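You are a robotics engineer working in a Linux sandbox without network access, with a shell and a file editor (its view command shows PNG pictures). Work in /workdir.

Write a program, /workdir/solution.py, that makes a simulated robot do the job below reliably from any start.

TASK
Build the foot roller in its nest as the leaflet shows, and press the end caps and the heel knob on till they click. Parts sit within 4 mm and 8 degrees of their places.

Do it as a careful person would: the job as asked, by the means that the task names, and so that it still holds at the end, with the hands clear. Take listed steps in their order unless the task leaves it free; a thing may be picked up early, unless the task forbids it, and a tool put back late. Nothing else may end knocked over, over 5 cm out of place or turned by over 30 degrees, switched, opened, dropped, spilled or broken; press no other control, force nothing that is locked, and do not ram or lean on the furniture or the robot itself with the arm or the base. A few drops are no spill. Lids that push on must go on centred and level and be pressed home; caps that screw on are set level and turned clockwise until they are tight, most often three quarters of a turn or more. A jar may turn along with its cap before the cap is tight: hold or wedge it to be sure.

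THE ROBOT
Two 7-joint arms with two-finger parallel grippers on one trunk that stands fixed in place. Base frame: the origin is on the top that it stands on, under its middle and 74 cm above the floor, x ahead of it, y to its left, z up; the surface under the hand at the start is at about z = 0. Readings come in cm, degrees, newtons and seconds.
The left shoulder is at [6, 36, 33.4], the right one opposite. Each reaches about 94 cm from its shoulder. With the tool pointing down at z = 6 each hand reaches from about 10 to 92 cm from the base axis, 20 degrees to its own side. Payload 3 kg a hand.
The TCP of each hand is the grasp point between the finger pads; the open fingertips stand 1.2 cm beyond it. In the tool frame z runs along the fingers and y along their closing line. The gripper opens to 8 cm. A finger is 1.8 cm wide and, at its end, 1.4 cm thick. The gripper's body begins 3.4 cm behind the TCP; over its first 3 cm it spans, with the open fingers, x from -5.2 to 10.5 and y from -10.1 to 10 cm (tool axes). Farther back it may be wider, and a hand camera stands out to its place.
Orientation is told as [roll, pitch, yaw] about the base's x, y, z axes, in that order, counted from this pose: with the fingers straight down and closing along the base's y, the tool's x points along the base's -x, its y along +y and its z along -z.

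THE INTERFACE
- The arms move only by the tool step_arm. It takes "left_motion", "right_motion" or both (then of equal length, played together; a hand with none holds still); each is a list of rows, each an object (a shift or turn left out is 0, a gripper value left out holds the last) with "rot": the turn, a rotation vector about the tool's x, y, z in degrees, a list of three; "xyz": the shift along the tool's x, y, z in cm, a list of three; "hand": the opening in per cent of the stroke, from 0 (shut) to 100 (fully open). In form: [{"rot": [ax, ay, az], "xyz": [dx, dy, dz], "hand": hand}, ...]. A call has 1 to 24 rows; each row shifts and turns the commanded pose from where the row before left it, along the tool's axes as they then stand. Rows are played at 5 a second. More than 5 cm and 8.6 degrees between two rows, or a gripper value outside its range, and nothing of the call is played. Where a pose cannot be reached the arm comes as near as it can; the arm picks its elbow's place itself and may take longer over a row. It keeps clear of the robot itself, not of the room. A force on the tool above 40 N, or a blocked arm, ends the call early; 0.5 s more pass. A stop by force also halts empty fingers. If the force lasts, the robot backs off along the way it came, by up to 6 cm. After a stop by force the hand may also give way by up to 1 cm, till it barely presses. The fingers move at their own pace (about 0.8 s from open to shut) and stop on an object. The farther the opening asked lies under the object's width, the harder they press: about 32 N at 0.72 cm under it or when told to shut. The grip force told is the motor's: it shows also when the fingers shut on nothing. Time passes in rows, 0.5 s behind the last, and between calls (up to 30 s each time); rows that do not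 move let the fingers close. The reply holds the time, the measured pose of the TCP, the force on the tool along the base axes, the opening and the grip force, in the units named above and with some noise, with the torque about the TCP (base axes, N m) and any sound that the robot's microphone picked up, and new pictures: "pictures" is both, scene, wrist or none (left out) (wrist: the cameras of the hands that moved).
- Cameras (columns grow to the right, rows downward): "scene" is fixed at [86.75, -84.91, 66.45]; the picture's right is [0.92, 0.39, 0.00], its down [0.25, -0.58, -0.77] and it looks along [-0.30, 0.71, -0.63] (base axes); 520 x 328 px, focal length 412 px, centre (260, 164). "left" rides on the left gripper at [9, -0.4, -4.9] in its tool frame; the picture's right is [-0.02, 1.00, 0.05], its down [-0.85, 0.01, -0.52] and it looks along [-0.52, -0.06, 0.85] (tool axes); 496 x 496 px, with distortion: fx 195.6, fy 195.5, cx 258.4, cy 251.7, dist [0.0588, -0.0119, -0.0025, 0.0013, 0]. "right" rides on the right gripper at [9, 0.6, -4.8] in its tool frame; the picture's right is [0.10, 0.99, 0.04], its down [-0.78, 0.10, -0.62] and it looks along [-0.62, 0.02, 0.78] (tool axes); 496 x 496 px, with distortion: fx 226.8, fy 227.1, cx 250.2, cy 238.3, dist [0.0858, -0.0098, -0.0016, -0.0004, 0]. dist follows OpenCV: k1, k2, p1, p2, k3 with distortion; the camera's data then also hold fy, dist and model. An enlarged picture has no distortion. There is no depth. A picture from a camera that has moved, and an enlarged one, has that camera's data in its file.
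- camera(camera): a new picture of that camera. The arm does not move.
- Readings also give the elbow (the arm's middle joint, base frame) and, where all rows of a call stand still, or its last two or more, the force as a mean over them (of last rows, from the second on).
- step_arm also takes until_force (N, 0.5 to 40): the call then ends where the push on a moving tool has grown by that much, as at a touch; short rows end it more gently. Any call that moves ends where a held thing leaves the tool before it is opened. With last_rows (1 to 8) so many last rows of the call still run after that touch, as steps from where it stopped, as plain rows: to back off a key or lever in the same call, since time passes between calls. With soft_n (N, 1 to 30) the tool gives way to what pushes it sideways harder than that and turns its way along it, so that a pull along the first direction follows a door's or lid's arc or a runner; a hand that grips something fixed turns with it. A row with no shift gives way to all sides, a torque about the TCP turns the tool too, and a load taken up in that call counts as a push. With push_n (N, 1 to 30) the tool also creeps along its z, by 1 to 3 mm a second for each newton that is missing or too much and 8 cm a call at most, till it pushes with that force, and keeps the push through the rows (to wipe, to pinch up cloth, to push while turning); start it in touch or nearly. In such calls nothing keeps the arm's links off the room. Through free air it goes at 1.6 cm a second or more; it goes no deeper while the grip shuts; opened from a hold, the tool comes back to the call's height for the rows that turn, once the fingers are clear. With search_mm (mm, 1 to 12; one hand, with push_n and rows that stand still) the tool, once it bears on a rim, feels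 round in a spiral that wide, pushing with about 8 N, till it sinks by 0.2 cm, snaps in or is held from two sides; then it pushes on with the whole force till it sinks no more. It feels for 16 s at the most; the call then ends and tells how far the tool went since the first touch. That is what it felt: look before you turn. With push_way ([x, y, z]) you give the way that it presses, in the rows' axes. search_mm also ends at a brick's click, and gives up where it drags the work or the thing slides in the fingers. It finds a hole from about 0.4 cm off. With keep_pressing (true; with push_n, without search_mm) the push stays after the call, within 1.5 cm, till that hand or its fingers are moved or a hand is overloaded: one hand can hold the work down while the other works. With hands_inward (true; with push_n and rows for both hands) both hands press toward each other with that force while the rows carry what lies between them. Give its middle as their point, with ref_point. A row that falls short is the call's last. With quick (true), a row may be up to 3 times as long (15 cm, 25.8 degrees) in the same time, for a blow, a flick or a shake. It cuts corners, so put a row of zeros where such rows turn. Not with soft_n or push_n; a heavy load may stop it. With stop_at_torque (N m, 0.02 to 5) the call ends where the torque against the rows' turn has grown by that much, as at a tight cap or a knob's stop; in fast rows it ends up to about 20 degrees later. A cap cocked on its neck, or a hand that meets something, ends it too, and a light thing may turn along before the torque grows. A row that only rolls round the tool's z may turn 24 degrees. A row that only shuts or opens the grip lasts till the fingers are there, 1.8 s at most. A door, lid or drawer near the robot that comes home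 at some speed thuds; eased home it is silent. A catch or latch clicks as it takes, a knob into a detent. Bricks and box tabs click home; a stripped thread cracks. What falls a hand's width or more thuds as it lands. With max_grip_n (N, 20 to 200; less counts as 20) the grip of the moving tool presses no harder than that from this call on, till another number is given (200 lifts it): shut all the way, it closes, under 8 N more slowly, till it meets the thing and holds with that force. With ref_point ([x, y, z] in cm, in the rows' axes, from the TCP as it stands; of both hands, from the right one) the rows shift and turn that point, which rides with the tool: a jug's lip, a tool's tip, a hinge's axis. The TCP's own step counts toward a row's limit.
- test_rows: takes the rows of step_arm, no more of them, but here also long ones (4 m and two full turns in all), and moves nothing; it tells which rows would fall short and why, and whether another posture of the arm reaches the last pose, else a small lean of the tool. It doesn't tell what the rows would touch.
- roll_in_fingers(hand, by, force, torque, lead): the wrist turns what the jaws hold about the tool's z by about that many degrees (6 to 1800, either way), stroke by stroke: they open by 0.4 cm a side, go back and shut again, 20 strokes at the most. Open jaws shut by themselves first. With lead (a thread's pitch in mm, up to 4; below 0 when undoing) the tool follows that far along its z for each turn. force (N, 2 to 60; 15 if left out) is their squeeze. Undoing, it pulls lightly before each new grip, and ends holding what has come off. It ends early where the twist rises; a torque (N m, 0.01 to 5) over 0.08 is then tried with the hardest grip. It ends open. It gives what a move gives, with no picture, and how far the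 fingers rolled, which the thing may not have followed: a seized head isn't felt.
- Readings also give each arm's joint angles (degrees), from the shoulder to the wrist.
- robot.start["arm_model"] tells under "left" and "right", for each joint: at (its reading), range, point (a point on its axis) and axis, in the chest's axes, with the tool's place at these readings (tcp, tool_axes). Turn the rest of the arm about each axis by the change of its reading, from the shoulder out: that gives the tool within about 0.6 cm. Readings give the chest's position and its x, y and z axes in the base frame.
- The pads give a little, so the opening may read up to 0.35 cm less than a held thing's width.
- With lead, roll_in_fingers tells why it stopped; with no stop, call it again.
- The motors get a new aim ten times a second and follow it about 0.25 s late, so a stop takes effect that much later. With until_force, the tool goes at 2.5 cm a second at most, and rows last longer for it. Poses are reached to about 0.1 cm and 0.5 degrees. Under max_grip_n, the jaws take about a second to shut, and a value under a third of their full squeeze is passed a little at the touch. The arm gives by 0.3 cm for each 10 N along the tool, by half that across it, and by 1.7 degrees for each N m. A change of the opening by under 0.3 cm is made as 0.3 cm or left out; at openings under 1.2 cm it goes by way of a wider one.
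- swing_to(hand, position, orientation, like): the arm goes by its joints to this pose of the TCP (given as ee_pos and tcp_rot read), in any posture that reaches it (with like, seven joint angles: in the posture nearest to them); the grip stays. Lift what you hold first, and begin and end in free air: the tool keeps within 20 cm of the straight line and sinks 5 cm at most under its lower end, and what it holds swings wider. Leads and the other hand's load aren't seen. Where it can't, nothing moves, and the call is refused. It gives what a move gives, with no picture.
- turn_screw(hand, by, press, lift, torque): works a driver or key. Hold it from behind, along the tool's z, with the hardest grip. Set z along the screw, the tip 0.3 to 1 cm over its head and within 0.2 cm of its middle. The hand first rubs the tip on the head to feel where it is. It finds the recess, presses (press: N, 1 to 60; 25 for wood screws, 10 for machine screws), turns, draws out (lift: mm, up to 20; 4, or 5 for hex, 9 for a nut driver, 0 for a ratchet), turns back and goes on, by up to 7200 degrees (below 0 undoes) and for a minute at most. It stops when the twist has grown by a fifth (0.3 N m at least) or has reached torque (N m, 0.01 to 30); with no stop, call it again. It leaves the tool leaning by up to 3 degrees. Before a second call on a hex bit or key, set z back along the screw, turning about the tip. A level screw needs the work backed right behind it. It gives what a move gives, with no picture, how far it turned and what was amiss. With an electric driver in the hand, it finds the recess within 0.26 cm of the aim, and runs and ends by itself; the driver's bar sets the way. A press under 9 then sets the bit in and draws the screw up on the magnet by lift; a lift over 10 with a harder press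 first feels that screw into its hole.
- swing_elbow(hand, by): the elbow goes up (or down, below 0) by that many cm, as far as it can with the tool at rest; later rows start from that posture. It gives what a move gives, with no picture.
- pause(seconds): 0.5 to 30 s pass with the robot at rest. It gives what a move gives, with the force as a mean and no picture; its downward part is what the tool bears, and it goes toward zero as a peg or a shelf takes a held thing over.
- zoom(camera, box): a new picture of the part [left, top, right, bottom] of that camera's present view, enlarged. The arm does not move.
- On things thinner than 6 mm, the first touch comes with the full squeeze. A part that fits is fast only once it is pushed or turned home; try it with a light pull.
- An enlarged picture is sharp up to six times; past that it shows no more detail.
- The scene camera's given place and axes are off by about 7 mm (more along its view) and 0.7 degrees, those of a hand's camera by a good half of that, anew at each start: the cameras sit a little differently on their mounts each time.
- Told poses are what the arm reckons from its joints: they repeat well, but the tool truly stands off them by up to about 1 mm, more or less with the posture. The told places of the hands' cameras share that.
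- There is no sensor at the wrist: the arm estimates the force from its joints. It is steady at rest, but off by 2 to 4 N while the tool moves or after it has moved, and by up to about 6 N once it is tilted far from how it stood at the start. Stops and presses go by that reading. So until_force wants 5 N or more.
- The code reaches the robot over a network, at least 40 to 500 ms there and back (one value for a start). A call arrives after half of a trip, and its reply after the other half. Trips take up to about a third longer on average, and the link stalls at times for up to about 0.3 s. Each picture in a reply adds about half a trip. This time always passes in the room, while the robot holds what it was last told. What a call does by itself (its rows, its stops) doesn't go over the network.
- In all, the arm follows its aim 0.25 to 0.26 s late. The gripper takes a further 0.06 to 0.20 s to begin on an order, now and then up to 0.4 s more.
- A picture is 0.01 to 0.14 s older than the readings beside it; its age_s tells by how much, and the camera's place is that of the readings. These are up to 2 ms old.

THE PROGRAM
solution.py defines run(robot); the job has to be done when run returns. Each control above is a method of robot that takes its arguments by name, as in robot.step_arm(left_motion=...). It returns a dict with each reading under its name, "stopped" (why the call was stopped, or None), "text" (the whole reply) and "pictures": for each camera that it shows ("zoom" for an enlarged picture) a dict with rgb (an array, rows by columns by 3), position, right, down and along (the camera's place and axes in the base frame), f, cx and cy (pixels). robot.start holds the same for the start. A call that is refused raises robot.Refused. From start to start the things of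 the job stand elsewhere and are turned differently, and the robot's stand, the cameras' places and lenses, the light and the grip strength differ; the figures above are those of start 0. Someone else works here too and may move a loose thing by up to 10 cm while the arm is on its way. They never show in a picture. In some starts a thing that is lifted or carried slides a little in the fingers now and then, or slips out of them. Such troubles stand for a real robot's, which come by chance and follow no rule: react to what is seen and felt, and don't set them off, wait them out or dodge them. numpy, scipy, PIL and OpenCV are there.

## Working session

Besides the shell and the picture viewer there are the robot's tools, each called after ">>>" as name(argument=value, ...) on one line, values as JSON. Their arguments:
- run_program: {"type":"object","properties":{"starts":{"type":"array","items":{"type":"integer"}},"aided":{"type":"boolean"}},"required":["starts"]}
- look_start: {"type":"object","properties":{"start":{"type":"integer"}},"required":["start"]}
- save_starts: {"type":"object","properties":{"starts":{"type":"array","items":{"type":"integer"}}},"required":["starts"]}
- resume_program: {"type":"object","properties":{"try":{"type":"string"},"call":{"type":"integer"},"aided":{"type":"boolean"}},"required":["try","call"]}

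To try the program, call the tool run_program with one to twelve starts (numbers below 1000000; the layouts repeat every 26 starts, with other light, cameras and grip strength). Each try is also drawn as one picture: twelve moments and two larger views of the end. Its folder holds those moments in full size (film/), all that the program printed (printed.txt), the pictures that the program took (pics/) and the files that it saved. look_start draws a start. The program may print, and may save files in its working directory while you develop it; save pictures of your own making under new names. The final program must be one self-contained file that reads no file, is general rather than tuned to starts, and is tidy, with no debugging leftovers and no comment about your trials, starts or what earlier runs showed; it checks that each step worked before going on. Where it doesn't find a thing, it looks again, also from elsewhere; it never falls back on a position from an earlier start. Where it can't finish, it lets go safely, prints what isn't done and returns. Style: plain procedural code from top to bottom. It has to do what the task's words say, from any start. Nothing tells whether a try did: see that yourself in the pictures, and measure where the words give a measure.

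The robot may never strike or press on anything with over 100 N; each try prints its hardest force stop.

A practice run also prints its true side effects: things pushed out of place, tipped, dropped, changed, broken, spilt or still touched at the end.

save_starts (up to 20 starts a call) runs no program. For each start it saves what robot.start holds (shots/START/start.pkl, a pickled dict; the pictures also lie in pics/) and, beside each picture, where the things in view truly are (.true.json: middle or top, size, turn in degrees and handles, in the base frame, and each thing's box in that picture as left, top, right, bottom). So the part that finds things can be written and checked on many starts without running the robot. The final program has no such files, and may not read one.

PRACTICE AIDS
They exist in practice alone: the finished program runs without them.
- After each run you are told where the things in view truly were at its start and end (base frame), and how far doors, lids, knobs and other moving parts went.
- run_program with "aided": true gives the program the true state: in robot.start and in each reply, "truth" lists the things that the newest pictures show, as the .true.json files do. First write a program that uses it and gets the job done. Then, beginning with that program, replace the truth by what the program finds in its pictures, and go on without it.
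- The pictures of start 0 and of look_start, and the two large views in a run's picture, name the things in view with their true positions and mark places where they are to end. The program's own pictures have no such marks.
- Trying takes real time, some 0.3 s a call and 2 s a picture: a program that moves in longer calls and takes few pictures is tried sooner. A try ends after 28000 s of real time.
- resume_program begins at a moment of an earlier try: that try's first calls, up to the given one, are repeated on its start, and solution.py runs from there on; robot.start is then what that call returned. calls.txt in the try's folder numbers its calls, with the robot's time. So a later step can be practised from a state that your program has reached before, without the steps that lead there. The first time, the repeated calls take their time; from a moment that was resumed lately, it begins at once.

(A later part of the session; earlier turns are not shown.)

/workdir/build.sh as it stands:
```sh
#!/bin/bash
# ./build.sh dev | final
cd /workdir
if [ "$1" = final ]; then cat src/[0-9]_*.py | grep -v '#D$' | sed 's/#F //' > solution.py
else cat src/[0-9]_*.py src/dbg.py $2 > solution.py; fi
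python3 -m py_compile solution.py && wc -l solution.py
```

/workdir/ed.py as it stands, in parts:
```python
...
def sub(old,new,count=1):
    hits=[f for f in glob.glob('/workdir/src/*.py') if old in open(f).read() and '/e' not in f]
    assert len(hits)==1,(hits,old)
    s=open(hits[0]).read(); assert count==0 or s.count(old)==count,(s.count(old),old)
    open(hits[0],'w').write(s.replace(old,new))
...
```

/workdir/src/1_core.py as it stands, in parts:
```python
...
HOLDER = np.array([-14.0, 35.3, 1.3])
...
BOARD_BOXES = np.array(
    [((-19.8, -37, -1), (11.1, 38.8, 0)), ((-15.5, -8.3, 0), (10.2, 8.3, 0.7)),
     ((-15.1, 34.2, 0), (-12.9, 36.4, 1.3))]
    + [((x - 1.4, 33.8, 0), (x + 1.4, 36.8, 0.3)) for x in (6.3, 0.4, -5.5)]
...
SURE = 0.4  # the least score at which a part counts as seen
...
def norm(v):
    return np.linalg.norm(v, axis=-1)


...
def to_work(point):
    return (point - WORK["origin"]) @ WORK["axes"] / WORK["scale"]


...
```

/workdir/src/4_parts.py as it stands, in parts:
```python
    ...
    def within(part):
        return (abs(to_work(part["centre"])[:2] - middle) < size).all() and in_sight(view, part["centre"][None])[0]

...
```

```bash
cd /workdir && cat src/4_parts.py; cat sh.py; ls runs
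```

```text
# ---------------------------------------------------------------- finding the parts

def raw_tints(view):
    image = np.log(cv2.GaussianBlur(view["rgb"], (0, 0), 0.7) + np.float32(6))
    return image @ np.array([[1, 0, 0], [-1, 1, 1], [0, -1, 0]], np.float32)


def note_board_colour(views):
    bare = to_base([(x, y, 0) for x in range(-18, 11) for y in range(-35, 38) if abs(y) > 10])
    for hand in HANDS:
        samples = [sample(raw_tints(view), project(view, bare))[in_sight(view, bare)]
                   for view in views if view["camera"] == hand]
        EYE[hand]["board"] = np.median(np.vstack(samples), 0).astype(np.float32)


def tints(view):
    """Each pixel's red over green, green over blue and brightness, counted from the board's colour."""
    if "tints" not in view:
        view["tints"] = raw_tints(view) - EYE[view["camera"]]["board"]
    return view["tints"]


def likeness(tint, kind):
    """How much pixels look like a kind of part: near 1 on the part, near 0 on the lit board."""
    red, _, light = np.moveaxis(tint, -1, 0)
    return -1.5 * red - 0.5 if kind in ("teal", "knob") else 1.5 * red.clip(0) - 0.5 * light.clip(-2, 0.3)


def ground_at(x, y):
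    if abs(y) < WALL_IN and -14.2 < x < 9.1:
        return 1.017
    return 0.0 if -19.8 < x < 11.1 and -37 < y < 38.8 else TABLE_Z


def resting(kind, x, y, heading, dip=None):
    """A part that rests at a place, its axis dipping as it does by itself unless dip is given."""
    dip = {"knob": 14.0}.get(kind, 0.0) if dip is None else dip
    along, radius = np.vstack(SHAPES[kind]).T
    height = (along * np.sin(np.radians(dip)) + radius * np.cos(np.radians(dip))).max()
    return {"kind": kind, "centre": to_base([x, y, ground_at(x, y) + height + (0.2 if kind == "axle" else 0.04)]),
            "axis": WORK["axes"] @ turn(Z, heading) @ turn(Y, dip) @ X}


def outline(view, part):
    """For each piece of a part: points on its outline as the view shows it, and their outward normals."""
    circle, rims = circle_round(part["axis"]), []
    for piece in pieces(part["kind"]):
        cloud = np.vstack([part["centre"] + along * part["axis"] + radius * circle for along, radius in piece])
        pixels = project(view, cloud)
        hull = cv2.convexHull(pixels.astype(np.float32), returnPoints=False).ravel()
        hull = np.r_[hull, hull[0]]
        sides = np.diff(pixels[hull], axis=0)
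        way = np.r_[0, np.cumsum(norm(sides))]
        stops = (np.arange(64) + 0.5) * way[-1] / 64
        points = np.array([np.interp(stops, way, values) for values in cloud[hull].T]).T
        rims.append((points, project(view, points), unit(sides)[np.searchsorted(way, stops) - 1, ::-1] * [1, -1]))
    shown = []
    for points, pixels, normals in rims:
        keep = in_sight(view, points)
        for other, edge, outward in rims:
            if other is not points:
                keep &= ((pixels[:, None] - edge) * outward).sum(-1).max(1) > 1
        shown.append((points[keep], normals[keep]))
    return shown


def match_outline(view, points, normals, span, radius):
    """Where, across an outline, the colours inside it give way to those outside, and how plainly."""
    pixels = project(view, points)
    zoom = view["f"] / ((points - view["place"]) @ view["axes"][:, 2])
    span = max(span, 2 / zoom.mean())
    steps = np.linspace(-2, 2, 49) * span
    lines = pixels[:, None] + (zoom[:, None] * steps)[..., None] * normals[:, None]
    tint = sample(tints(view), lines)
    cells = tuple(np.moveaxis((tint - np.median(tint, (0, 1))) / [0.05, 0.12, 0.2] + 16, -1, 0).clip(0, 31).astype(int))
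    counts = []
    for members in ((steps < 0) & (steps > -1.6 * radius), steps > 0):
        count = np.zeros((32, 32, 32), np.float32)
        np.add.at(count, cells, members / members.sum())
        counts.append(gaussian_filter(count, 0.8, truncate=2.5)[cells] + 1e-4)
    inside = counts[0] / (counts[0] + counts[1])
    fall = -gaussian_filter1d(inside, 4, axis=1, order=1, mode="nearest") * 10
    nudge = max(1.0, 0.06 * zoom.mean()) * normals[:, None]
    sharp = norm((sample(tints(view), lines + nudge) - sample(tints(view), lines - nudge)) * [2, 0.5, 1])
    best = (fall * (0.3 + np.tanh(sharp / 0.5)) * np.exp(-0.5 * (steps / span) ** 2)).argmax(1)
    plain = (fall / 0.6).clip(0, 1) * np.tanh(sharp / 0.25)
    each = np.arange(len(points))
    return lines[each, best], zoom, plain[each, best]


def edge_strength(view, kind, points, normals, step):
    """From -1 to 1: how sharply a part's colour ends at points, going along their normals."""
    nudge = normals * max(1.0, step * view["f"] / np.mean((points - view["place"]) @ view["axes"][:, 2]))
    inner, outer = [likeness(sample(tints(view), project(view, points) + d), kind) for d in (-nudge, nudge)]
    return np.tanh((inner - outer) / 0.25)


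def bore_darkness(view, part):
    """Which end of the part the camera faces, and how much darker its middle is than the rest of it."""
    end = np.sign((view["place"] - part["centre"]) @ part["axis"])
    middle = part["centre"] + end * pieces(part["kind"])[0][-1, 0] * part["axis"]
    inner, outer = [sample(tints(view), project(view, middle + radius * circle_round(part["axis"])))[:, 2]
                    for radius in (0.2, 0.68)]
    return end, np.percentile(outer, 30) - np.percentile(inner, 30)


def surface_score(view, part):
    """How well the colour, its edge, the ribs or flutes and, on a cap, the bore agree with the part's pose."""
    kind, to_eye = part["kind"], unit(view["place"] - part["centre"])
    _, across, front = basis(part["axis"], to_eye).T
    round_, along = np.linspace(-0.7, 0.7, 30)[:, None], np.linspace(-0.1 if kind in ("cap", "axle") else -0.7, 0.7, 30)
    patch = along[:, None, None] * part["axis"] + np.sin(round_) * across + np.cos(round_) * front
    tint = sample(tints(view), project(view, part["centre"] + (0.25 if kind == "knob" else 0.48) * width_of(kind) * patch))
    points, normals = outline(view, part)[0]
    if len(points) < 12:
        return 0.0
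    rims = part["centre"] + np.array([0.92, 0.98, 1.04])[:, None, None] * (points - part["centre"])
    score = np.clip(edge_strength(view, kind, rims, normals, 0.07).max(0).mean() / 0.75, 0, 1)
    score *= np.clip(np.median(likeness(tint, kind)) / 0.3, 0, 1)
    if kind not in ("knob", "axle"):
        ribs, flutes = [np.diff(tint[..., 2].mean(axis)).var() + 1e-5 for axis in (1, 0)]
        score *= 0.6 + 0.4 * (ribs if kind == "brown" else flutes) / (ribs + flutes)
        if kind == "brown":
            score *= 0.5 + 0.5 * np.tanh(ribs / 0.002)
    if kind == "cap" and abs(to_eye @ part["axis"]) > 0.4:
        end, darkness = bore_darkness(view, part)
        score *= 0.85 + 0.15 * end * np.tanh(8 * (darkness - 0.3))
    return score


def shifted(part, axes, change):
    return dict(part, centre=part["centre"] + axes @ change[:3], axis=turn(axes @ change[3:]) @ part["axis"])


def fit_part(views, guess, axes, doubt, spans=(0.4, 0.25, 0.15, 0.12)):
    """Fits a part to its outlines, within the doubt of three shifts and three turns along axes.

    The result's score, from 0 to 1, tells how well outline and colour agree with the pictures.
    """
    change, score = np.zeros(6), 0.0
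    for span in spans:
        part, matches = shifted(guess, axes, change), []
        for view in views:
            for piece, (points, normals) in zip(pieces(part["kind"]), outline(view, part)):
                if len(points) > 5:
                    held = (points - part["centre"]) @ turn(axes @ change[3:])
                    matches.append((view, held, normals, *match_outline(view, points, normals, span, piece[:, 1].max())))
        if not matches:
            return dict(guess, score=0.0)

        def misses(values):
            centre, spin = guess["centre"] + axes @ values[:3], turn(axes @ values[3:])
            return np.concatenate([((project(view, centre + held @ spin.T) - pixels) * normals).sum(1) / zoom
                                   for view, held, normals, pixels, zoom, _ in matches])

        plain = np.concatenate([match[-1] for match in matches])
        change = robust_fit(misses, change, doubt, span / 3, 100 * plain ** 2)
        score = np.mean(plain * np.exp(-(misses(change) / 0.15) ** 2))
    part = shifted(guess, axes, change)
    return dict(part, score=score * np.mean([surface_score(view, part) for view in views]))


def fit_resting(views, guess):
    lift, tilt = {"axle": (0.08, 1.5), "knob": (0.15, 5)}.get(guess["kind"], (0.06, 1.5))
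    return fit_part(views, guess, np.eye(3), [1, 1, lift, tilt, tilt, 20])


def slide(view, guess, shifts):
    """Of the guess's shifts, the one at which its colour ends most plainly along its outline."""
    points, normals = outline(view, guess)[0]
    if len(points) < 12:
        return dict(guess, score=0.0)
    score = edge_strength(view, guess["kind"], points + shifts[:, None], normals, 0.14).mean(1)
    return dict(guess, centre=guess["centre"] + shifts[score.argmax()], score=score.max())


def shaft_from(view, head, ways):
    """Along which of the ways a steel shaft leads from a head, and how much of it shows."""
    points = head + ways[:, None] * np.linspace(1.8, 15.5, 28)[:, None] * WORK["scale"]
    across = unit(np.cross(ways[:, None], points - view["place"]))
    left, middle, right = [sample(tints(view), project(view, points + d * across))[..., :2] for d in (-0.8, 0, 0.8)]
    differs = np.minimum(norm(middle - left), norm(middle - right))
    seen = in_sight(view, points)
    steel = (differs / 0.12).clip(0, 1) * (-middle.sum(-1) / 0.12).clip(0, 1) * seen
    strength = gaussian_filter1d(steel.sum(1) / (seen.sum(1) + 4), 0.7, mode="wrap")
    return ways[strength.argmax()], strength.max()


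def find_near(view, kind, x, y):
    """The part of this kind that best explains the picture within 1.5 cm of a place."""
    shifts = np.array(list(product(np.arange(-1.5, 1.6, 0.15), np.arange(-1.5, 1.6, 0.15), [0])))
    shape = "cap" if kind == "axle" else kind
    guesses = [resting(shape, x, y, heading) for heading in range(0, 180 if kind in COLOURS else 360, 30)]
    if kind != "knob" or np.hypot(x - HOLDER[0], y - HOLDER[1]) < 2:
        guesses += [resting(shape, x, y, 0, dip) for dip in (90, -90)[:1 + (kind == "cap")]]
    guesses = sorted((slide(view, guess, shifts) for guess in guesses), key=lambda part: -part["score"])
    if kind == "axle":
        way, strength = shaft_from(view, guesses[0]["centre"], np.array([turn(Z, i) @ X for i in range(360)]))
        guess = slide(view, resting(kind, *to_work(guesses[0]["centre"])[:2], heading_of(way)), shifts / 3)
        return fit_resting([view], guess) if strength > 0.4 else dict(guess, score=0.0)
    fits = []
    for guess in guesses[:13 if kind == "knob" else 5]:
        x, y, _ = to_work(guess["centre"])
        guess = resting(kind, x, y, heading_of(guess["axis"]), 90 - angle(guess["axis"], -Z))
        fits.append(fit_resting([view], guess))
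    return max(fits, key=lambda part: part["score"] - 0.04 * abs(part["axis"][2]))


def find_parts(view, kinds, middle, size):
    """Replaces what is known of the loose parts within size of middle by what the view shows."""
    def within(part):
        return (abs(to_work(part["centre"])[:2] - middle) < size).all() and in_sight(view, part["centre"][None])[0]

    PARTS[:] = [part for part in PARTS if part.get("fitted") or part["kind"] not in kinds or not within(part)]
    xs, ys = [np.arange(at - half - 3, at + half + 3, 0.2) for at, half in zip(middle, size)]
    points = to_base(np.dstack(np.meshgrid(xs, ys, [1.4], indexing="ij")))
    tint = sample(tints(view), project(view, points))
    seen = in_sight(view, points) & (xs < 14)[:, None] & (leaflet_gap(points + Z) > 0)
    for kind in kinds:
        like, cells = likeness(tint, kind).clip(0, 1.5), width_of(kind) / 0.2
        blob = gaussian_filter(like, cells / 4) - gaussian_filter(like, cells * 0.8)
        peaks = np.argwhere((blob == cv2.dilate(blob, np.ones((9, 9)))) & (blob > 0.12) & seen)
        peaks = sorted(peaks, key=lambda peak: -blob[tuple(peak)])[:14]
        for part in sorted((find_near(view, kind, xs[i], ys[j]) for i, j in peaks), key=lambda part: -part["score"]):
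            apart = [norm(part["centre"] - other["centre"]) / (width_of(kind) + width_of(other["kind"])) for other in PARTS]
            if part["score"] > SURE and min(apart, default=1) > 0.35 and within(part):
                PARTS.append(part)


# python3 sh.py run size cols t1 t2-t3 tag...
exec(open('lib.py').read())
D=load(sys.argv[1]);ims=[]
for v in D['shots']:
    for a in sys.argv[4:]:
        r=a.split('-')
        if a==v['tag'] or (a[0].isdigit() and float(r[0])-.6<=v['t']<=float(r[-1])+.6):
            use(v);ims.append(small(v,[v['fit']] if 'fit' in v else PARTS,int(sys.argv[2])));break
save('v/a.png',tile(ims,int(sys.argv[3])))
002_start5
003_start5
005_start1
006_start0
006_start1
006_start10
006_start11
006_start12
006_start2
006_start3
006_start4
006_start6
006_start7
006_start8
006_start9
007_start4
008_start4
009_start4
010_start4
011_start4
012_start4
013_start80
013_start87
014_start78
014_start79
014_start80
014_start81
014_start83
014_start84
014_start85
014_start86
014_start87
014_start88
015_start4
016_start1
016_start4
017_start4
018_start1
018_start4
019_start4
```

```bash
cd /workdir && cat ed.py && python3 - <<'E'
from ed import *
sub('''            if part["score"] > SURE and min(apart, default=1) > 0.35 and within(part):
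''','''            holder = kind != "knob" and norm((to_work(part["centre"]) - HOLDER)[:2]) < 1.2
            if part["score"] > SURE and min(apart, default=1) > 0.35 and within(part) and not holder:
''')
sub('''((-15.1, 34.2, 0), (-12.9, 36.4, 1.3))]''','''((-15.2, 34.1, 0), (-12.8, 36.5, 1.3))]''')
sub('''((-19.8, -37, -1), (11.1, 38.8, 0))''','''((-19.8, -35.8, -1), (11, 38.8, 0))''')
sub('''-19.8 < x < 11.1 and -37 < y < 38.8''','''-19.8 < x < 11 and -35.8 < y < 38.8''')
E
./build.sh dev
```

```text
import glob
def sub(old,new,count=1):
    hits=[f for f in glob.glob('/workdir/src/*.py') if old in open(f).read() and '/e' not in f]
    assert len(hits)==1,(hits,old)
    s=open(hits[0]).read(); assert count==0 or s.count(old)==count,(s.count(old),old)
    open(hits[0],'w').write(s.replace(old,new))
def fn(name,new):
    """replace a whole top-level function"""
    import re
    hits=[f for f in glob.glob('/workdir/src/[0-9d]*.py') if re.search(r'^def %s\('%name,open(f).read(),re.M)]
    assert len(hits)==1,(hits,name)
    s=open(hits[0]).read();i=re.search(r'^def %s\('%name,s,re.M).start();m=re.search(r'\n\n\n(?=\S)|\n*\Z',s[i:]);j=i+m.start()
    open(hits[0],'w').write(s[:i]+new.strip('\n')+s[j:] if new.strip() else s[:i]+s[i+m.end():])
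1508 solution.py
```

>>> run_program(starts=[4], aided=true)

```text
start 4: the program ran to its end; ended at 1145 s after 672 calls; force stops 0; side effects: fr cap is still touched; picture: runs/020_start4/film.png
truly, at the start (base frame, cm): ribbed brown roller middle [60.6, -28.8, 2.2], turned -148.0 degrees; fluted teal roller middle [54.7, -32.5, 2.2], turned -148.0 degrees; fluted teal roller middle [66.4, -25.2, 2.2], turned 35.0 degrees; ribbed brown roller middle [66.8, -39.0, 2.2], turned 32.0 degrees; roller axle middle [36.7, 5.5, 1.7], turned -148.0 degrees; fluted teal roller middle [78.8, -31.5, 2.2], turned -148.0 degrees; ribbed brown roller middle [69.5, -30.3, 2.2], turned 32.0 degrees; ribbed brown roller middle [75.4, -26.6, 2.2], turned 32.0 degrees; fluted teal roller middle [72.3, -21.5, 2.2], turned 32.0 degrees; roller axle middle [33.3, 3.4, 1.7], turned -148.0 degrees; ribbed brown roller middle [64.0, -34.4, 2.2], turned 28.0 degrees; fluted teal roller middle [60.4, -41.8, 2.2], turned 28.0 degrees; fluted teal roller middle [57.7, -37.6, 2.2], turned 32.0 degrees; ribbed brown roller middle [72.9, -35.2, 2.2], turned -148.0 degrees; roller axle middle [29.9, 1.3, 1.7], turned -148.0 degrees; axle end cap middle [42.4, 26.6, 1.5], turned 32.0 degrees
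truly, at the end (base frame, cm): ribbed brown roller middle [59.0, -0.6, 3.2], turned -148.0 degrees; fluted teal roller middle [53.8, -3.8, 3.2], turned -148.0 degrees; fluted teal roller middle [62.2, -5.6, 3.2], turned -148.0 degrees; ribbed brown roller middle [48.6, -7.1, 3.2], turned -148.0 degrees; roller axle middle [61.1, -3.9, 3.3], turned 32.0 degrees; fluted teal roller middle [51.7, -12.2, 3.2], turned 32.0 degrees; ribbed brown roller middle [55.4, -6.4, 3.2], turned -148.0 degrees; ribbed brown roller middle [63.7, -8.2, 3.2], turned -148.0 degrees; fluted teal roller middle [60.6, -3.1, 3.2], turned -148.0 degrees; roller axle middle [55.9, -7.3, 3.3], turned 32.0 degrees; ribbed brown roller middle [57.0, -9.0, 3.2], turned -148.0 degrees; fluted teal roller middle [50.2, -9.7, 3.2], turned -148.0 degrees; fluted teal roller middle [58.6, -11.5, 3.2], turned -148.0 degrees; ribbed brown roller middle [53.3, -14.7, 3.2], turned 32.0 degrees; roller axle middle [50.7, -10.5, 3.3], turned 32.0 degrees; axle end cap middle [28.5, -66.7, 30.3], turned 84.0 degrees
Not done: a cap
```

```bash
cd /workdir && cut -c1-260 runs/020_start4/log.txt | grep -v "press" | awk 'NR<45 || NR>130' | head -170
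```

```text
  94.2 frame 0.96 12 [56.07 -7.57  0.37] 32.08 102.76 [-0.58  0.01  0.77 -0.35  0.17 -0.08] [ 0.05 -0.13 -0.32 -0.33  0.46  0.2 ]
 115.7 survey right ('brown', 'teal') (-4, -26) [('brown', 6), ('teal', 6)]
 131.9 survey left ('axle',) (-8, 20) [('axle', 3)]
 135.9 survey left ('knob', 'cap') (-4, 39) [('knob', 1), ('cap', 3)]
 135.9     brown [ -0.53 -31.46   1.71] h89 d2 s0.78
 135.9     brown [ -7.2  -19.93   1.72] h88 d-2 s0.75
 135.9     brown [ -7.44 -31.45   1.71] h91 d2 s0.73
 135.9     brown [ -0.74 -25.65   1.73] h90 d-0 s0.56
 135.9     brown [ -7.33 -26.35   1.72] h-2 d1 s0.55
 135.9     brown [  6.13 -25.67   1.72] h90 d-0 s0.52
 135.9     teal [-14.21 -25.65   1.71] h90 d-0 s0.90
 135.9     teal [-14.06 -19.85   1.7 ] h89 d-1 s0.90
 135.9     teal [  6.35 -31.53   1.7 ] h89 d0 s0.89
 135.9     teal [-14.17 -30.52   1.7 ] h87 d0 s0.89
 135.9     teal [  6.14 -19.9    1.7 ] h92 d-2 s0.85
 135.9     teal [ -0.49 -19.83   1.69] h95 d-2 s0.75
 135.9     axle [-17.01  12.96   1.23] h91 d0 s0.85
 135.9     axle [-9.29 12.92  1.25] h90 d0 s0.82
 135.9     axle [-13.15  12.93   1.25] h90 d0 s0.79
 135.9     knob [-9.24 43.48  1.31] h-100 d15 s0.94
 135.9     cap [ 0.51 35.35  1.09] h81 d-0 s0.96
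 135.9     cap [ 6.39 35.37  1.09] h-91 d-0 s0.95
 135.9     cap [-7.37 34.84  1.09] h-88 d-0 s0.95
 135.9 fetch brown [ -7.2  -19.93   1.72] h88 d-2 s0.75 ('right', [7, 26, 0, 126, 0, 28, -113], [0.0, 0.0, -1.0], 4.89) None 0.01
 152.0   close right brown [ -7.19 -19.9    1.73] h90 d-0 s0.89 err [ 0.04 -0.06 -0.05 -0.3  90.  ]
 158.9   grip 3.43 3.49 36.9 [-0.4 -0.7 -0.6]
 158.9    inspect brown 1 0.76 [0. 0. 0.] [0. 0. 0.] guess err [ 0.05 -0.    0.05 -0.29 90.  ] bias [-0.06  0.   -0.05] 3.43
 170.6    inspect brown 1 0.84 [ 0.   -0.02  0.02] [-0.  -0.   1.2] guess err [-0.05  0.1   0.   -3.8  90.  ] bias [-0.06  0.   -0.05] 3.43
 170.6    refit 0.92 [ 0.03 -0.1  -0.03] 0.13
 176.9   lowered 0 [5.93 4.11 2.77] [1.  0.5 1. ]
 181.4   placed brown [5.93 4.54 2.77] h-90 d0 s0.89 err [ 0.02 -0.08 -0.02 -0.23 90.  ] seen brown [5.96 4.6  2.77] h-90 d0 s0.47
 181.4 fetch teal [  6.16 -19.79   1.73] h92 d-2 s0.85 ('right', [12, 42, 0, 96, 0, 42, -111], [0.0, 0.0, -1.0], 4.81) None 0.01
 192.5   close right teal [  6.16 -19.84   1.7 ] h90 d-0 s0.81 err [-0.04 -0.08 -0.12 -0.15 90.  ]
 199.1   grip 3.43 3.41 37.2 [0.8 1.8 0. ]
 199.1    inspect teal 1 0.66 [0. 0. 0.] [-0.  0. -0.] guess err [ 0.08 -0.03  0.12 -0.8  90.  ] bias [-0.19  0.02 -0.11] 3.43
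 210.9    inspect teal 1 0.84 [0.   0.02 0.05] [ 0.   0.  -0.3] guess err [-0.08  0.02  0.04  1.1  90.  ] bias [-0.19  0.02 -0.11] 3.43
 210.9    refit 0.93 [-0.02  0.06  0.02] -0.17
 217.2   lowered 0 [6.05 1.08 2.65] [ 1.5 -1.3 -0.3]
 222.6   placed teal [6.17 1.59 2.77] h-90 d0 s0.81 err [ 0.21 -0.06  0.    0.1  90.  ] seen teal [6.   1.79 2.85] h-90 d0 s0.56
 222.6 fetch teal [ -0.52 -19.79   1.7 ] h95 d-2 s0.75 ('right', [10, 33, 0, 112, 0, 34, -116], [0.0, 0.0, -1.0], 4.81) None 0.01
 235.0   close right teal [ -0.58 -19.82   1.69] h90 d-0 s0.80 err [ 0.04  0.01 -0.11 -2.87 90.  ]
 242.2   grip 3.43 3.41 37.1 [ 2.4 -1.6 -0.5]
 242.2    inspect teal 1 0.46 [0. 0. 0.] [-0.  0. -0.] guess err [-0.01 -0.02  0.11 -0.7  90.  ] bias [-0.01  0.02 -0.11] 3.43
 253.9    inspect teal 1 0.82 [-0.06 -0.01 -0.02] [-0.   0.   0.8] guess err [-0.18  0.05  0.09  4.   90.  ] bias [-0.01  0.02 -0.11] 3.43
 711.6    !! stopped in row 20 (right hand): the force on the tool changed by as much as was asked; the commanded pose now lies on the row's line, as far along as the tool got 
 711.6   lowered 0 [-5.97  4.04  2.8 ] [ 1.8 -1.6 -0.8]
 716.6   placed brown [-6.03  4.54  2.78] h-90 d-0 s0.86 err [-0.04  0.01  0.03 -0.09 90.  ] seen brown [-5.96  4.6   2.75] h-90 d-0 s0.46
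 716.6 fetch teal [-14.08 -30.51   1.69] h87 d0 s0.89 ('right', [-6, 25, 0, 127, 0, 27, -125], [0.0, 0.0, -1.0], 4.81) None 0.01
 727.7   close right teal [-14.03 -30.46   1.69] h86 d-0 s0.77 err [-0.   -0.01 -0.08  0.13 90.  ]
 735.0   grip 3.43 3.41 37.4 [1.  1.4 0.8]
 735.0    inspect teal 1 0.85 [-0.  0.  0.] [ 0.  0. -0.] guess err [-0.03  0.03  0.08  1.9  90.  ] bias [-0.1   0.02 -0.05] 3.43
 746.6    inspect teal 1 0.86 [ 0.04 -0.   -0.01] [0.  0.  1.5] guess err [-0.17  0.04  0.08  2.7  90.  ] bias [-0.1   0.02 -0.05] 3.43
 746.6    refit 0.99 [-0.01  0.01  0.  ] 0.01
 752.8   lowered 0 [-5.98  1.22  2.73] [-0.9 -1.5  1.6]
 758.5   placed teal [-6.    1.53  2.72] h-91 d0 s0.77 err [ 0.03 -0.15 -0.02 -0.17 90.  ] seen teal [-5.99  1.81  2.82] h-90 d0 s0.64
 758.5 fetch teal [  6.46 -31.42   1.69] h90 d0 s0.89 ('right', [3, 51, 0, 80, 0, 49, -118], [0.0, 0.0, -1.0], 4.81) None 0.01
 769.7   close right teal [  6.44 -31.37   1.68] h90 d0 s0.82 err [-0.05 -0.01 -0.09  0.1  90.  ]
 776.7   grip 3.43 3.41 37.4 [ 0.1 -1.8 -1. ]
 776.7    inspect teal 1 0.6 [0. 0. 0.] [0. 0. 0.] guess err [ 0.01  0.07  0.09 -0.3  90.  ] bias [-0.03 -0.   -0.1 ] 3.43
 788.4    inspect teal 1 0.81 [-0.01 -0.01  0.02] [0.  0.1 1.4] guess err [-0.11  0.01  0.08  1.7  90.  ] bias [-0.03 -0.   -0.1 ] 3.43
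 788.4    refit 0.99 [-0.01  0.03 -0.01] 0.13
 794.7   lowered 0 [-6.   -1.58  2.72] [-0.1 -1.1  1.3]
 800.3   placed teal [-5.97 -1.43  2.71] h-90 d0 s0.82 err [ 0.02  0.05 -0.05 -0.82 90.  ] seen teal [-5.95 -1.27  2.79] h-91 d0 s0.61
 800.3 fetch brown [ -0.34 -31.42   1.71] h89 d2 s0.78 ('right', [1, 40, 0, 99, 0, 41, -120], [0.0, 0.0, -1.0], 4.89) None 0.01
 811.2   close right brown [ -0.26 -31.5    1.74] h90 d-0 s0.91 err [ 0.03 -0.12 -0.05 -0.39 90.  ]
 818.5   grip 3.43 3.49 37.3 [ 0.6 -1.7  1.1]
 818.5    inspect brown 1 0.89 [0. 0. 0.] [0. 0. 0.] guess err [ 0.07  0.06  0.05 -0.3  90.  ] bias [-0.02  0.01 -0.07] 3.43
 830.1    inspect brown 1 0.9 [-0.04 -0.01  0.  ] [ 0.1 -0.   1.6] guess err [-0.02 -0.01  0.04 -2.3  90.  ] bias [-0.02  0.01 -0.07] 3.43
 830.1    refit 0.97 [ 0.02 -0.02 -0.01] -0.01
 833.7    !! stopped in row 5 (right hand): the force on the tool changed by as much as was asked; the commanded pose now lies on the row's line, as far along as the tool got 
 833.7   lowered 0 [-5.96 -4.33  6.17] [-0.3 -0.4  0.6]
 834.6    inspect brown 1 0.89 [ 0.03  0.   -0.05] [ 0.  -0.   0.6] guess err [-0.05  0.04  0.01 19.68 89.  ] bias [-0.02  0.01 -0.07] 3.43
 838.3    !! stopped in row 9 (right hand): the force on the tool changed by as much as was asked; the commanded pose now lies on the row's line, as far along as the tool got 
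 838.3   lowered -0.12 [-6.03 -4.43  5.44] [-0.2 -0.4 -0.3]
 839.4    inspect brown 1 0.88 [-0.05 -0.01  0.  ] [-0.   0.  -0.2] guess err [-0.05  0.03  0.02 29.58 88.  ] bias [-0.02  0.01 -0.07] 3.43
 842.2    !! stopped in row 5 (right hand): the force on the tool changed by as much as was asked; the commanded pose now lies on the row's line, as far along as the tool got 
 842.2   lowered 0.12 [-5.96 -4.27  6.25] [ 0.4 -1.1 -0.8]
 843.1    inspect brown 1 0.88 [0.04 0.02 0.02] [ 0.  -0.   0.2] guess err [-0.07  0.02 -0.01 21.58 89.  ] bias [-0.02  0.01 -0.07] 3.43
 846.8    !! stopped in row 7 (right hand): the force on the tool changed by as much as was asked; the commanded pose now lies on the row's line, as far along as the tool got 
 846.8   lowered -0.24 [-5.99 -4.59  5.77] [ 0.3  0.5 -1. ]
 847.9    inspect brown 1 0.89 [-0.04 -0.02  0.03] [-0. -0. -0.] guess err [-0.03 -0.01  0.02 29.68 88.  ] bias [-0.02  0.01 -0.07] 3.43
 850.9    !! stopped in row 5 (right hand): the force on the tool changed by as much as was asked; the commanded pose now lies on the row's line, as far along as the tool got 
 850.9   lowered 0.24 [-6.06 -4.15  6.2 ] [ 0.5  0.2 -1.3]
 851.8    inspect brown 1 0.89 [ 0.06  0.02 -0.05] [ 0.  -0.   0.1] guess err [-0.14 -0.01  0.09 36.55 87.  ] bias [-0.02  0.01 -0.07] 3.43
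 862.8    inspect brown 1 0.88 [-0.05 -0.    0.02] [-0.   0.  -0.5] guess err [ 0.05 -0.07  0.02 34.16 88.  ] bias [-0.02  0.01 -0.07] 3.43
 872.4 fetch brown [ 2.02 14.95  1.89] h90 d0 s0.91 ('right', [44, 33, 0, 113, 0, 34, -78], [0.0, 0.0, -1.0], 4.89) None 0.01
 875.1   close right brown [ 2.28 14.96  1.72] h90 d-0 s0.90 err [ 0.05 -0.1   0.03 -0.16 90.  ]
 882.4   grip 3.47 3.49 36.9 [ 2.8 -1.5 -0.8]
 882.4    inspect brown 1 0.84 [0. 0. 0.] [-0.  0.  0.] guess err [ 0.1  -0.05 -0.03 -0.4  90.  ] bias [-0.05 -0.   -0.07] 3.47
 893.8    inspect brown 1 0.86 [0.   0.03 0.01] [ 0. -0.  1.] guess err [-0.    0.04 -0.03 -1.6  90.  ] bias [-0.05 -0.   -0.07] 3.47
 893.8    refit 1.0 [0.02 0.02 0.02] -0.02
 897.1    !! stopped in row 5 (right hand): the force on the tool changed by as much as was asked; the commanded pose now lies on the row's line, as far along as the tool got 
 897.1   lowered 0 [-5.9  -4.42  6.12] [ 1.9 -1.9 -2.6]
 898.0    inspect brown 1 0.88 [ 0.01 -0.01  0.01] [0.  0.  0.3] guess err [-0.07  0.09 -0.01  0.49 90.  ] bias [-0.05 -0.   -0.07] 3.47
 904.0   lowered -0.12 [-6.04 -4.52  2.71] [ 0.5 -1.8  0.4]
 906.8   placed brown [-6.04 -4.52  2.71] h-90 d0 s0.90 err [ 0.04  0.02 -0.03 -0.5  90.  ] seen brown [-6.   -4.42  2.75] h-90 d0 s0.56
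 906.8 fetch axle [-17.2   12.87   1.22] h91 d0 s0.85 ('left', [56, 21, 0, 136, 0, 23, -182], [0.0, 0.0, -1.0], 3.56) None 0.01
 931.9   close left axle [-17.21  12.87   1.27] h91 d-0 s0.70 err [-0.06 -0.    0.01  0.26 90.  ]
 938.6   grip 2.07 2.16 37.1 [-0.7 -0.8  0.6]
 938.6    inspect axle 1 0.73 [0. 0. 0.] [-0.  0.  0.] guess err [ 0.    0.1  -0.01 -0.4  90.  ] bias [ 0.06  0.   -0.  ] 2.07
 951.3    inspect axle 1 0.89 [0.08 0.02 0.02] [ 0.  -0.   0.3] guess err [ 0.03  0.09 -0.    1.9  90.  ] bias [ 0.06  0.   -0.  ] 2.07
 952.9    one view 0.81 [ 0.08 -0.03 -0.03] [-0.  -0.3 -0.3]
 952.9    watch [  38.   41.    1.   86.   14.   86. -158.]
 967.0    inspect axle 2 0.62 [ 0.   -0.03 -0.  ] [-0.  -0.2 -0.2] guess err [ 0.15  0.14  0.05 -0.13 90.  ] bias [ 0.06  0.   -0.  ] 2.07
 967.0    refit 1.0 [ 0.08 -0.03 -0.01] -0.08
 991.6    glide off left [-0.08  0.28  0.01] [-5.2   8.51 -1.4 ]
 991.6   pushed 0 0 [-6.08  8.34  2.96] [-5.2   8.51 -1.4 ]
 996.1    glide off left [0.12 0.06 0.23] [-0.68  1.95 -0.9 ]
 996.1   placed axle [-6.08  8.33  2.96] h-90 d0 s0.70 err [ 0.01  0.05  0.08 -0.44 90.  ] seen axle [-6.11  8.3   2.9 ] h-90 d0 s0.57
 996.1 fetch cap [ 6.02 35.48  1.08] h-91 d-0 s0.95 ('right', [67, 51, -9, 81, 9, 49, 114], [0.0, 0.0, -1.0], 3.56) None 0.02
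1020.1   close right cap [ 6.07 35.41  1.1 ] h-89 d-0 s0.98 err [ 0.06  0.06  0.01  0.57 90.  ]
1026.8   grip 2.07 2.16 37.0 [ 0.3 -0.7 -1.9]
1026.8    inspect cap 1 0.88 [0. 0. 0.] [0. 0. 0.] guess err [ 0.06  0.09 -0.01  0.4  90.  ] bias [ 0.12 -0.   -0.03] 2.07
1039.4    inspect cap 1 0.69 [ 0.48 -0.02 -0.64] [ 0.2 -0.  -4.9] guess err [ 0.18 -0.04 -0.01  3.2  89.  ] bias [ 0.12 -0.   -0.03] 2.07
1045.4    !! stopped in row 23 (right hand): the force on the tool changed by as much as was asked; the commanded pose now lies on the row's line, as far along as the tool got 
1048.2 fetch cap [  6.14 -11.38   1.73] h90 d-5 s0.98 ('right', [19, 38, 0, 102, 0, 39, -103], [0.0, 0.0, -1.0], 3.56) None 0.01
1050.9   close right cap [  6.12 -10.86   1.11] h91 d-0 s0.85 err [-0.   -0.14  0.02  0.27 90.  ]
1050.9 fetch cap [  6.12 -10.86   1.11] h91 d-0 s0.85 ('right', [20, 39, 0, 103, 0, 38, -102], [0.0, 0.0, -1.0], 3.56) None 0.01
1053.6   close right cap [  6.12 -10.85   1.11] h90 d-0 s0.84 err [ 0.   -0.14  0.01  0.04 90.  ]
1060.7   grip 2.07 2.16 36.7 [ 0.7  0.2 -1. ]
1060.7    inspect cap 1 0.2 [0. 0. 0.] [0. 0. 0.] guess err [ 0.14 -0.   -0.01 -0.2  90.  ] bias [0.55 0.02 0.77] 2.07
1064.1    inspect cap 1 0.77 [ 0.06 -0.04 -1.32] [ 0.3 -0.  -5.5] guess err [ 0.04 -0.02 -0.07  0.9  90.  ] bias [0.55 0.02 0.77] 2.07
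1066.2    refit 0.0 [0. 0. 0.] 0.0
1066.2    inspect cap 1 0.21 [-0.88 -0.03 -1.38] [-0.  -0.   0.1] guess err [ 0.22 -0.04 -1.36 31.49 84.  ] bias [0.55 0.02 0.77] 2.07
1068.1   back 0 0 [ 31.  27.   0. 122.   0.  31. -27.]
1084.4    !! stopped in row 12 (right hand): the force on the tool changed by as much as was asked; the commanded pose now lies on the row's line, as far along as the tool got 
1084.4   slipped on 0 0 [ 5.99 -9.1   2.88] [ 0.07 -1.22 -0.3 ]
1088.8    !! stopped in row 12 (right hand): the force on the tool changed by as much as was asked; the commanded pose now lies on the row's line, as far along as the tool got 
1088.8   slipped on 0 -0.2 [ 6.01 -9.11  2.73] [-0.97 -1.75 -0.8 ]
1092.4    !! stopped in row 9 (right hand): the force on the tool changed by as much as was asked; the commanded pose now lies on the row's line, as far along as the tool got 
1092.4   slipped on 0 0.2 [ 5.98 -9.61  3.16] [-1.81 -1.59  0.  ]
1096.8    !! stopped in row 12 (right hand): the force on the tool changed by as much as was asked; the commanded pose now lies on the row's line, as far along as the tool got 
1096.8   slipped on 0.2 0 [ 6.2  -9.07  2.88] [-0.85 -0.42 -0.6 ]
1101.2    !! stopped in row 12 (right hand): the force on the tool changed by as much as was asked; the commanded pose now lies on the row's line, as far along as the tool got 
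1101.2   slipped on -0.2 0 [ 5.86 -9.11  2.91] [ 0.19 -0.83  0.2 ]
1133.6 END ribbed brown roller [5.82 4.34 2.75] 0.26 90
1133.6 END fluted teal roller [5.87 1.45 2.75] 0.26 90
1133.6 END roller axle [5.87 0.53 2.84] 0.26 90
1133.6 END fluted teal roller [ 5.91 -1.44  2.75] 0.26 90
1133.6 END ribbed brown roller [ 5.82 -4.36  2.75] 0.26 90
1133.6 END fluted teal roller [-0.12  4.35  2.75] 0.26 90
1133.6 END ribbed brown roller [-0.13  1.38  2.75] 0.26 90
1133.6 END roller axle [-0.17  0.38  2.84] 0.26 90
1133.6 END ribbed brown roller [-0.13 -1.59  2.75] 0.26 90
1133.6 END fluted teal roller [-0.09 -4.48  2.75] 0.26 90
1133.6 END ribbed brown roller [-6.11  4.28  2.75] 0.26 90
1133.6 END fluted teal roller [-6.12  1.31  2.75] 0.26 90
1133.6 END roller axle [-6.11  0.4   2.84] 0.26 90
1133.6 END fluted teal roller [-6.16 -1.52  2.75] 0.26 90
1133.6 END ribbed brown roller [-6.11 -4.41  2.75] 0.26 90
1133.6 END axle end cap [-53.21 -34.67  29.12] 52.26 90
1145.0 cpu 30.32
```

```bash
cd /workdir && rm -f v/a.png && python3 sh.py 020_start4 400 4 1020-1067 && cut -c1-200 runs/020_start4/log.txt | grep -E '!!|posture|no route|fall short|glide off|pushed|lowered' | head -40
```

```text
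 176.9   lowered 0 [5.93 4.11 2.77] [1.  0.5 1. ]
 217.2   lowered 0 [6.05 1.08 2.65] [ 1.5 -1.3 -0.3]
 260.2   lowered 0 [ 5.95 -1.7   2.8 ] [ 1.2 -1.1  0.5]
 261.7    glide off right [-0.05 -0.29  0.02] [ 0.6  -6.75 -1.7 ]
 301.4   lowered 0 [ 6.05 -4.44  2.78] [ 0.8 -0.1 -0.8]
 387.3    !! stopped in row 15 (left hand): the force on the tool changed by as much as was asked; the commanded pose now lies on the row's line, as far along as the tool got 
 387.3   pushed 0 0 [5.97 8.39 3.02] [-0.71  2.45 -0.4 ]
 435.0   lowered 0 [0.08 4.13 2.74] [0.5 0.2 2.1]
 477.2    !! stopped in row 20 (right hand): the force on the tool changed by as much as was asked; the commanded pose now lies on the row's line, as far along as the tool got 
 477.2   lowered 0 [-0.02  1.04  2.74] [ 0.6 -1.6 -0.7]
 521.0   lowered 0 [ 0.04 -1.86  2.77] [ 1.7 -0.8  1.7]
 559.1    !! stopped in row 6 (right hand): the force on the tool changed by as much as was asked; the commanded pose now lies on the row's line, as far along as the tool got 
 559.1   lowered 0 [ 0.05 -4.33  6.01] [ 0.7 -0.6  0.3]
 563.1    !! stopped in row 5 (right hand): the force on the tool changed by as much as was asked; the commanded pose now lies on the row's line, as far along as the tool got 
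 563.1   lowered -0.12 [-0.07 -4.44  6.06] [-1.  -1.4  1.3]
 567.1    !! stopped in row 6 (right hand): the force on the tool changed by as much as was asked; the commanded pose now lies on the row's line, as far along as the tool got 
 567.1   lowered 0.12 [ 0.07 -4.25  6.1 ] [ 1.1 -1.7  0.7]
 574.4    !! stopped in row 20 (right hand): the force on the tool changed by as much as was asked; the commanded pose now lies on the row's line, as far along as the tool got 
 574.4   lowered -0.24 [-0.01 -4.52  2.72] [1.3 0.3 0.8]
 661.4   pushed 0 0 [-0.03  8.21  2.99] [-1.7   6.36 -3.1 ]
 711.6    !! stopped in row 20 (right hand): the force on the tool changed by as much as was asked; the commanded pose now lies on the row's line, as far along as the tool got 
 711.6   lowered 0 [-5.97  4.04  2.8 ] [ 1.8 -1.6 -0.8]
 752.8   lowered 0 [-5.98  1.22  2.73] [-0.9 -1.5  1.6]
 794.7   lowered 0 [-6.   -1.58  2.72] [-0.1 -1.1  1.3]
 833.7    !! stopped in row 5 (right hand): the force on the tool changed by as much as was asked; the commanded pose now lies on the row's line, as far along as the tool got 
 833.7   lowered 0 [-5.96 -4.33  6.17] [-0.3 -0.4  0.6]
 838.3    !! stopped in row 9 (right hand): the force on the tool changed by as much as was asked; the commanded pose now lies on the row's line, as far along as the tool got 
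 838.3   lowered -0.12 [-6.03 -4.43  5.44] [-0.2 -0.4 -0.3]
 842.2    !! stopped in row 5 (right hand): the force on the tool changed by as much as was asked; the commanded pose now lies on the row's line, as far along as the tool got 
 842.2   lowered 0.12 [-5.96 -4.27  6.25] [ 0.4 -1.1 -0.8]
 846.8    !! stopped in row 7 (right hand): the force on the tool changed by as much as was asked; the commanded pose now lies on the row's line, as far along as the tool got 
 846.8   lowered -0.24 [-5.99 -4.59  5.77] [ 0.3  0.5 -1. ]
 850.9    !! stopped in row 5 (right hand): the force on the tool changed by as much as was asked; the commanded pose now lies on the row's line, as far along as the tool got 
 850.9   lowered 0.24 [-6.06 -4.15  6.2 ] [ 0.5  0.2 -1.3]
 897.1    !! stopped in row 5 (right hand): the force on the tool changed by as much as was asked; the commanded pose now lies on the row's line, as far along as the tool got 
 897.1   lowered 0 [-5.9  -4.42  6.12] [ 1.9 -1.9 -2.6]
 904.0   lowered -0.12 [-6.04 -4.52  2.71] [ 0.5 -1.8  0.4]
 991.6    glide off left [-0.08  0.28  0.01] [-5.2   8.51 -1.4 ]
 991.6   pushed 0 0 [-6.08  8.34  2.96] [-5.2   8.51 -1.4 ]
 996.1    glide off left [0.12 0.06 0.23] [-0.68  1.95 -0.9 ]
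```

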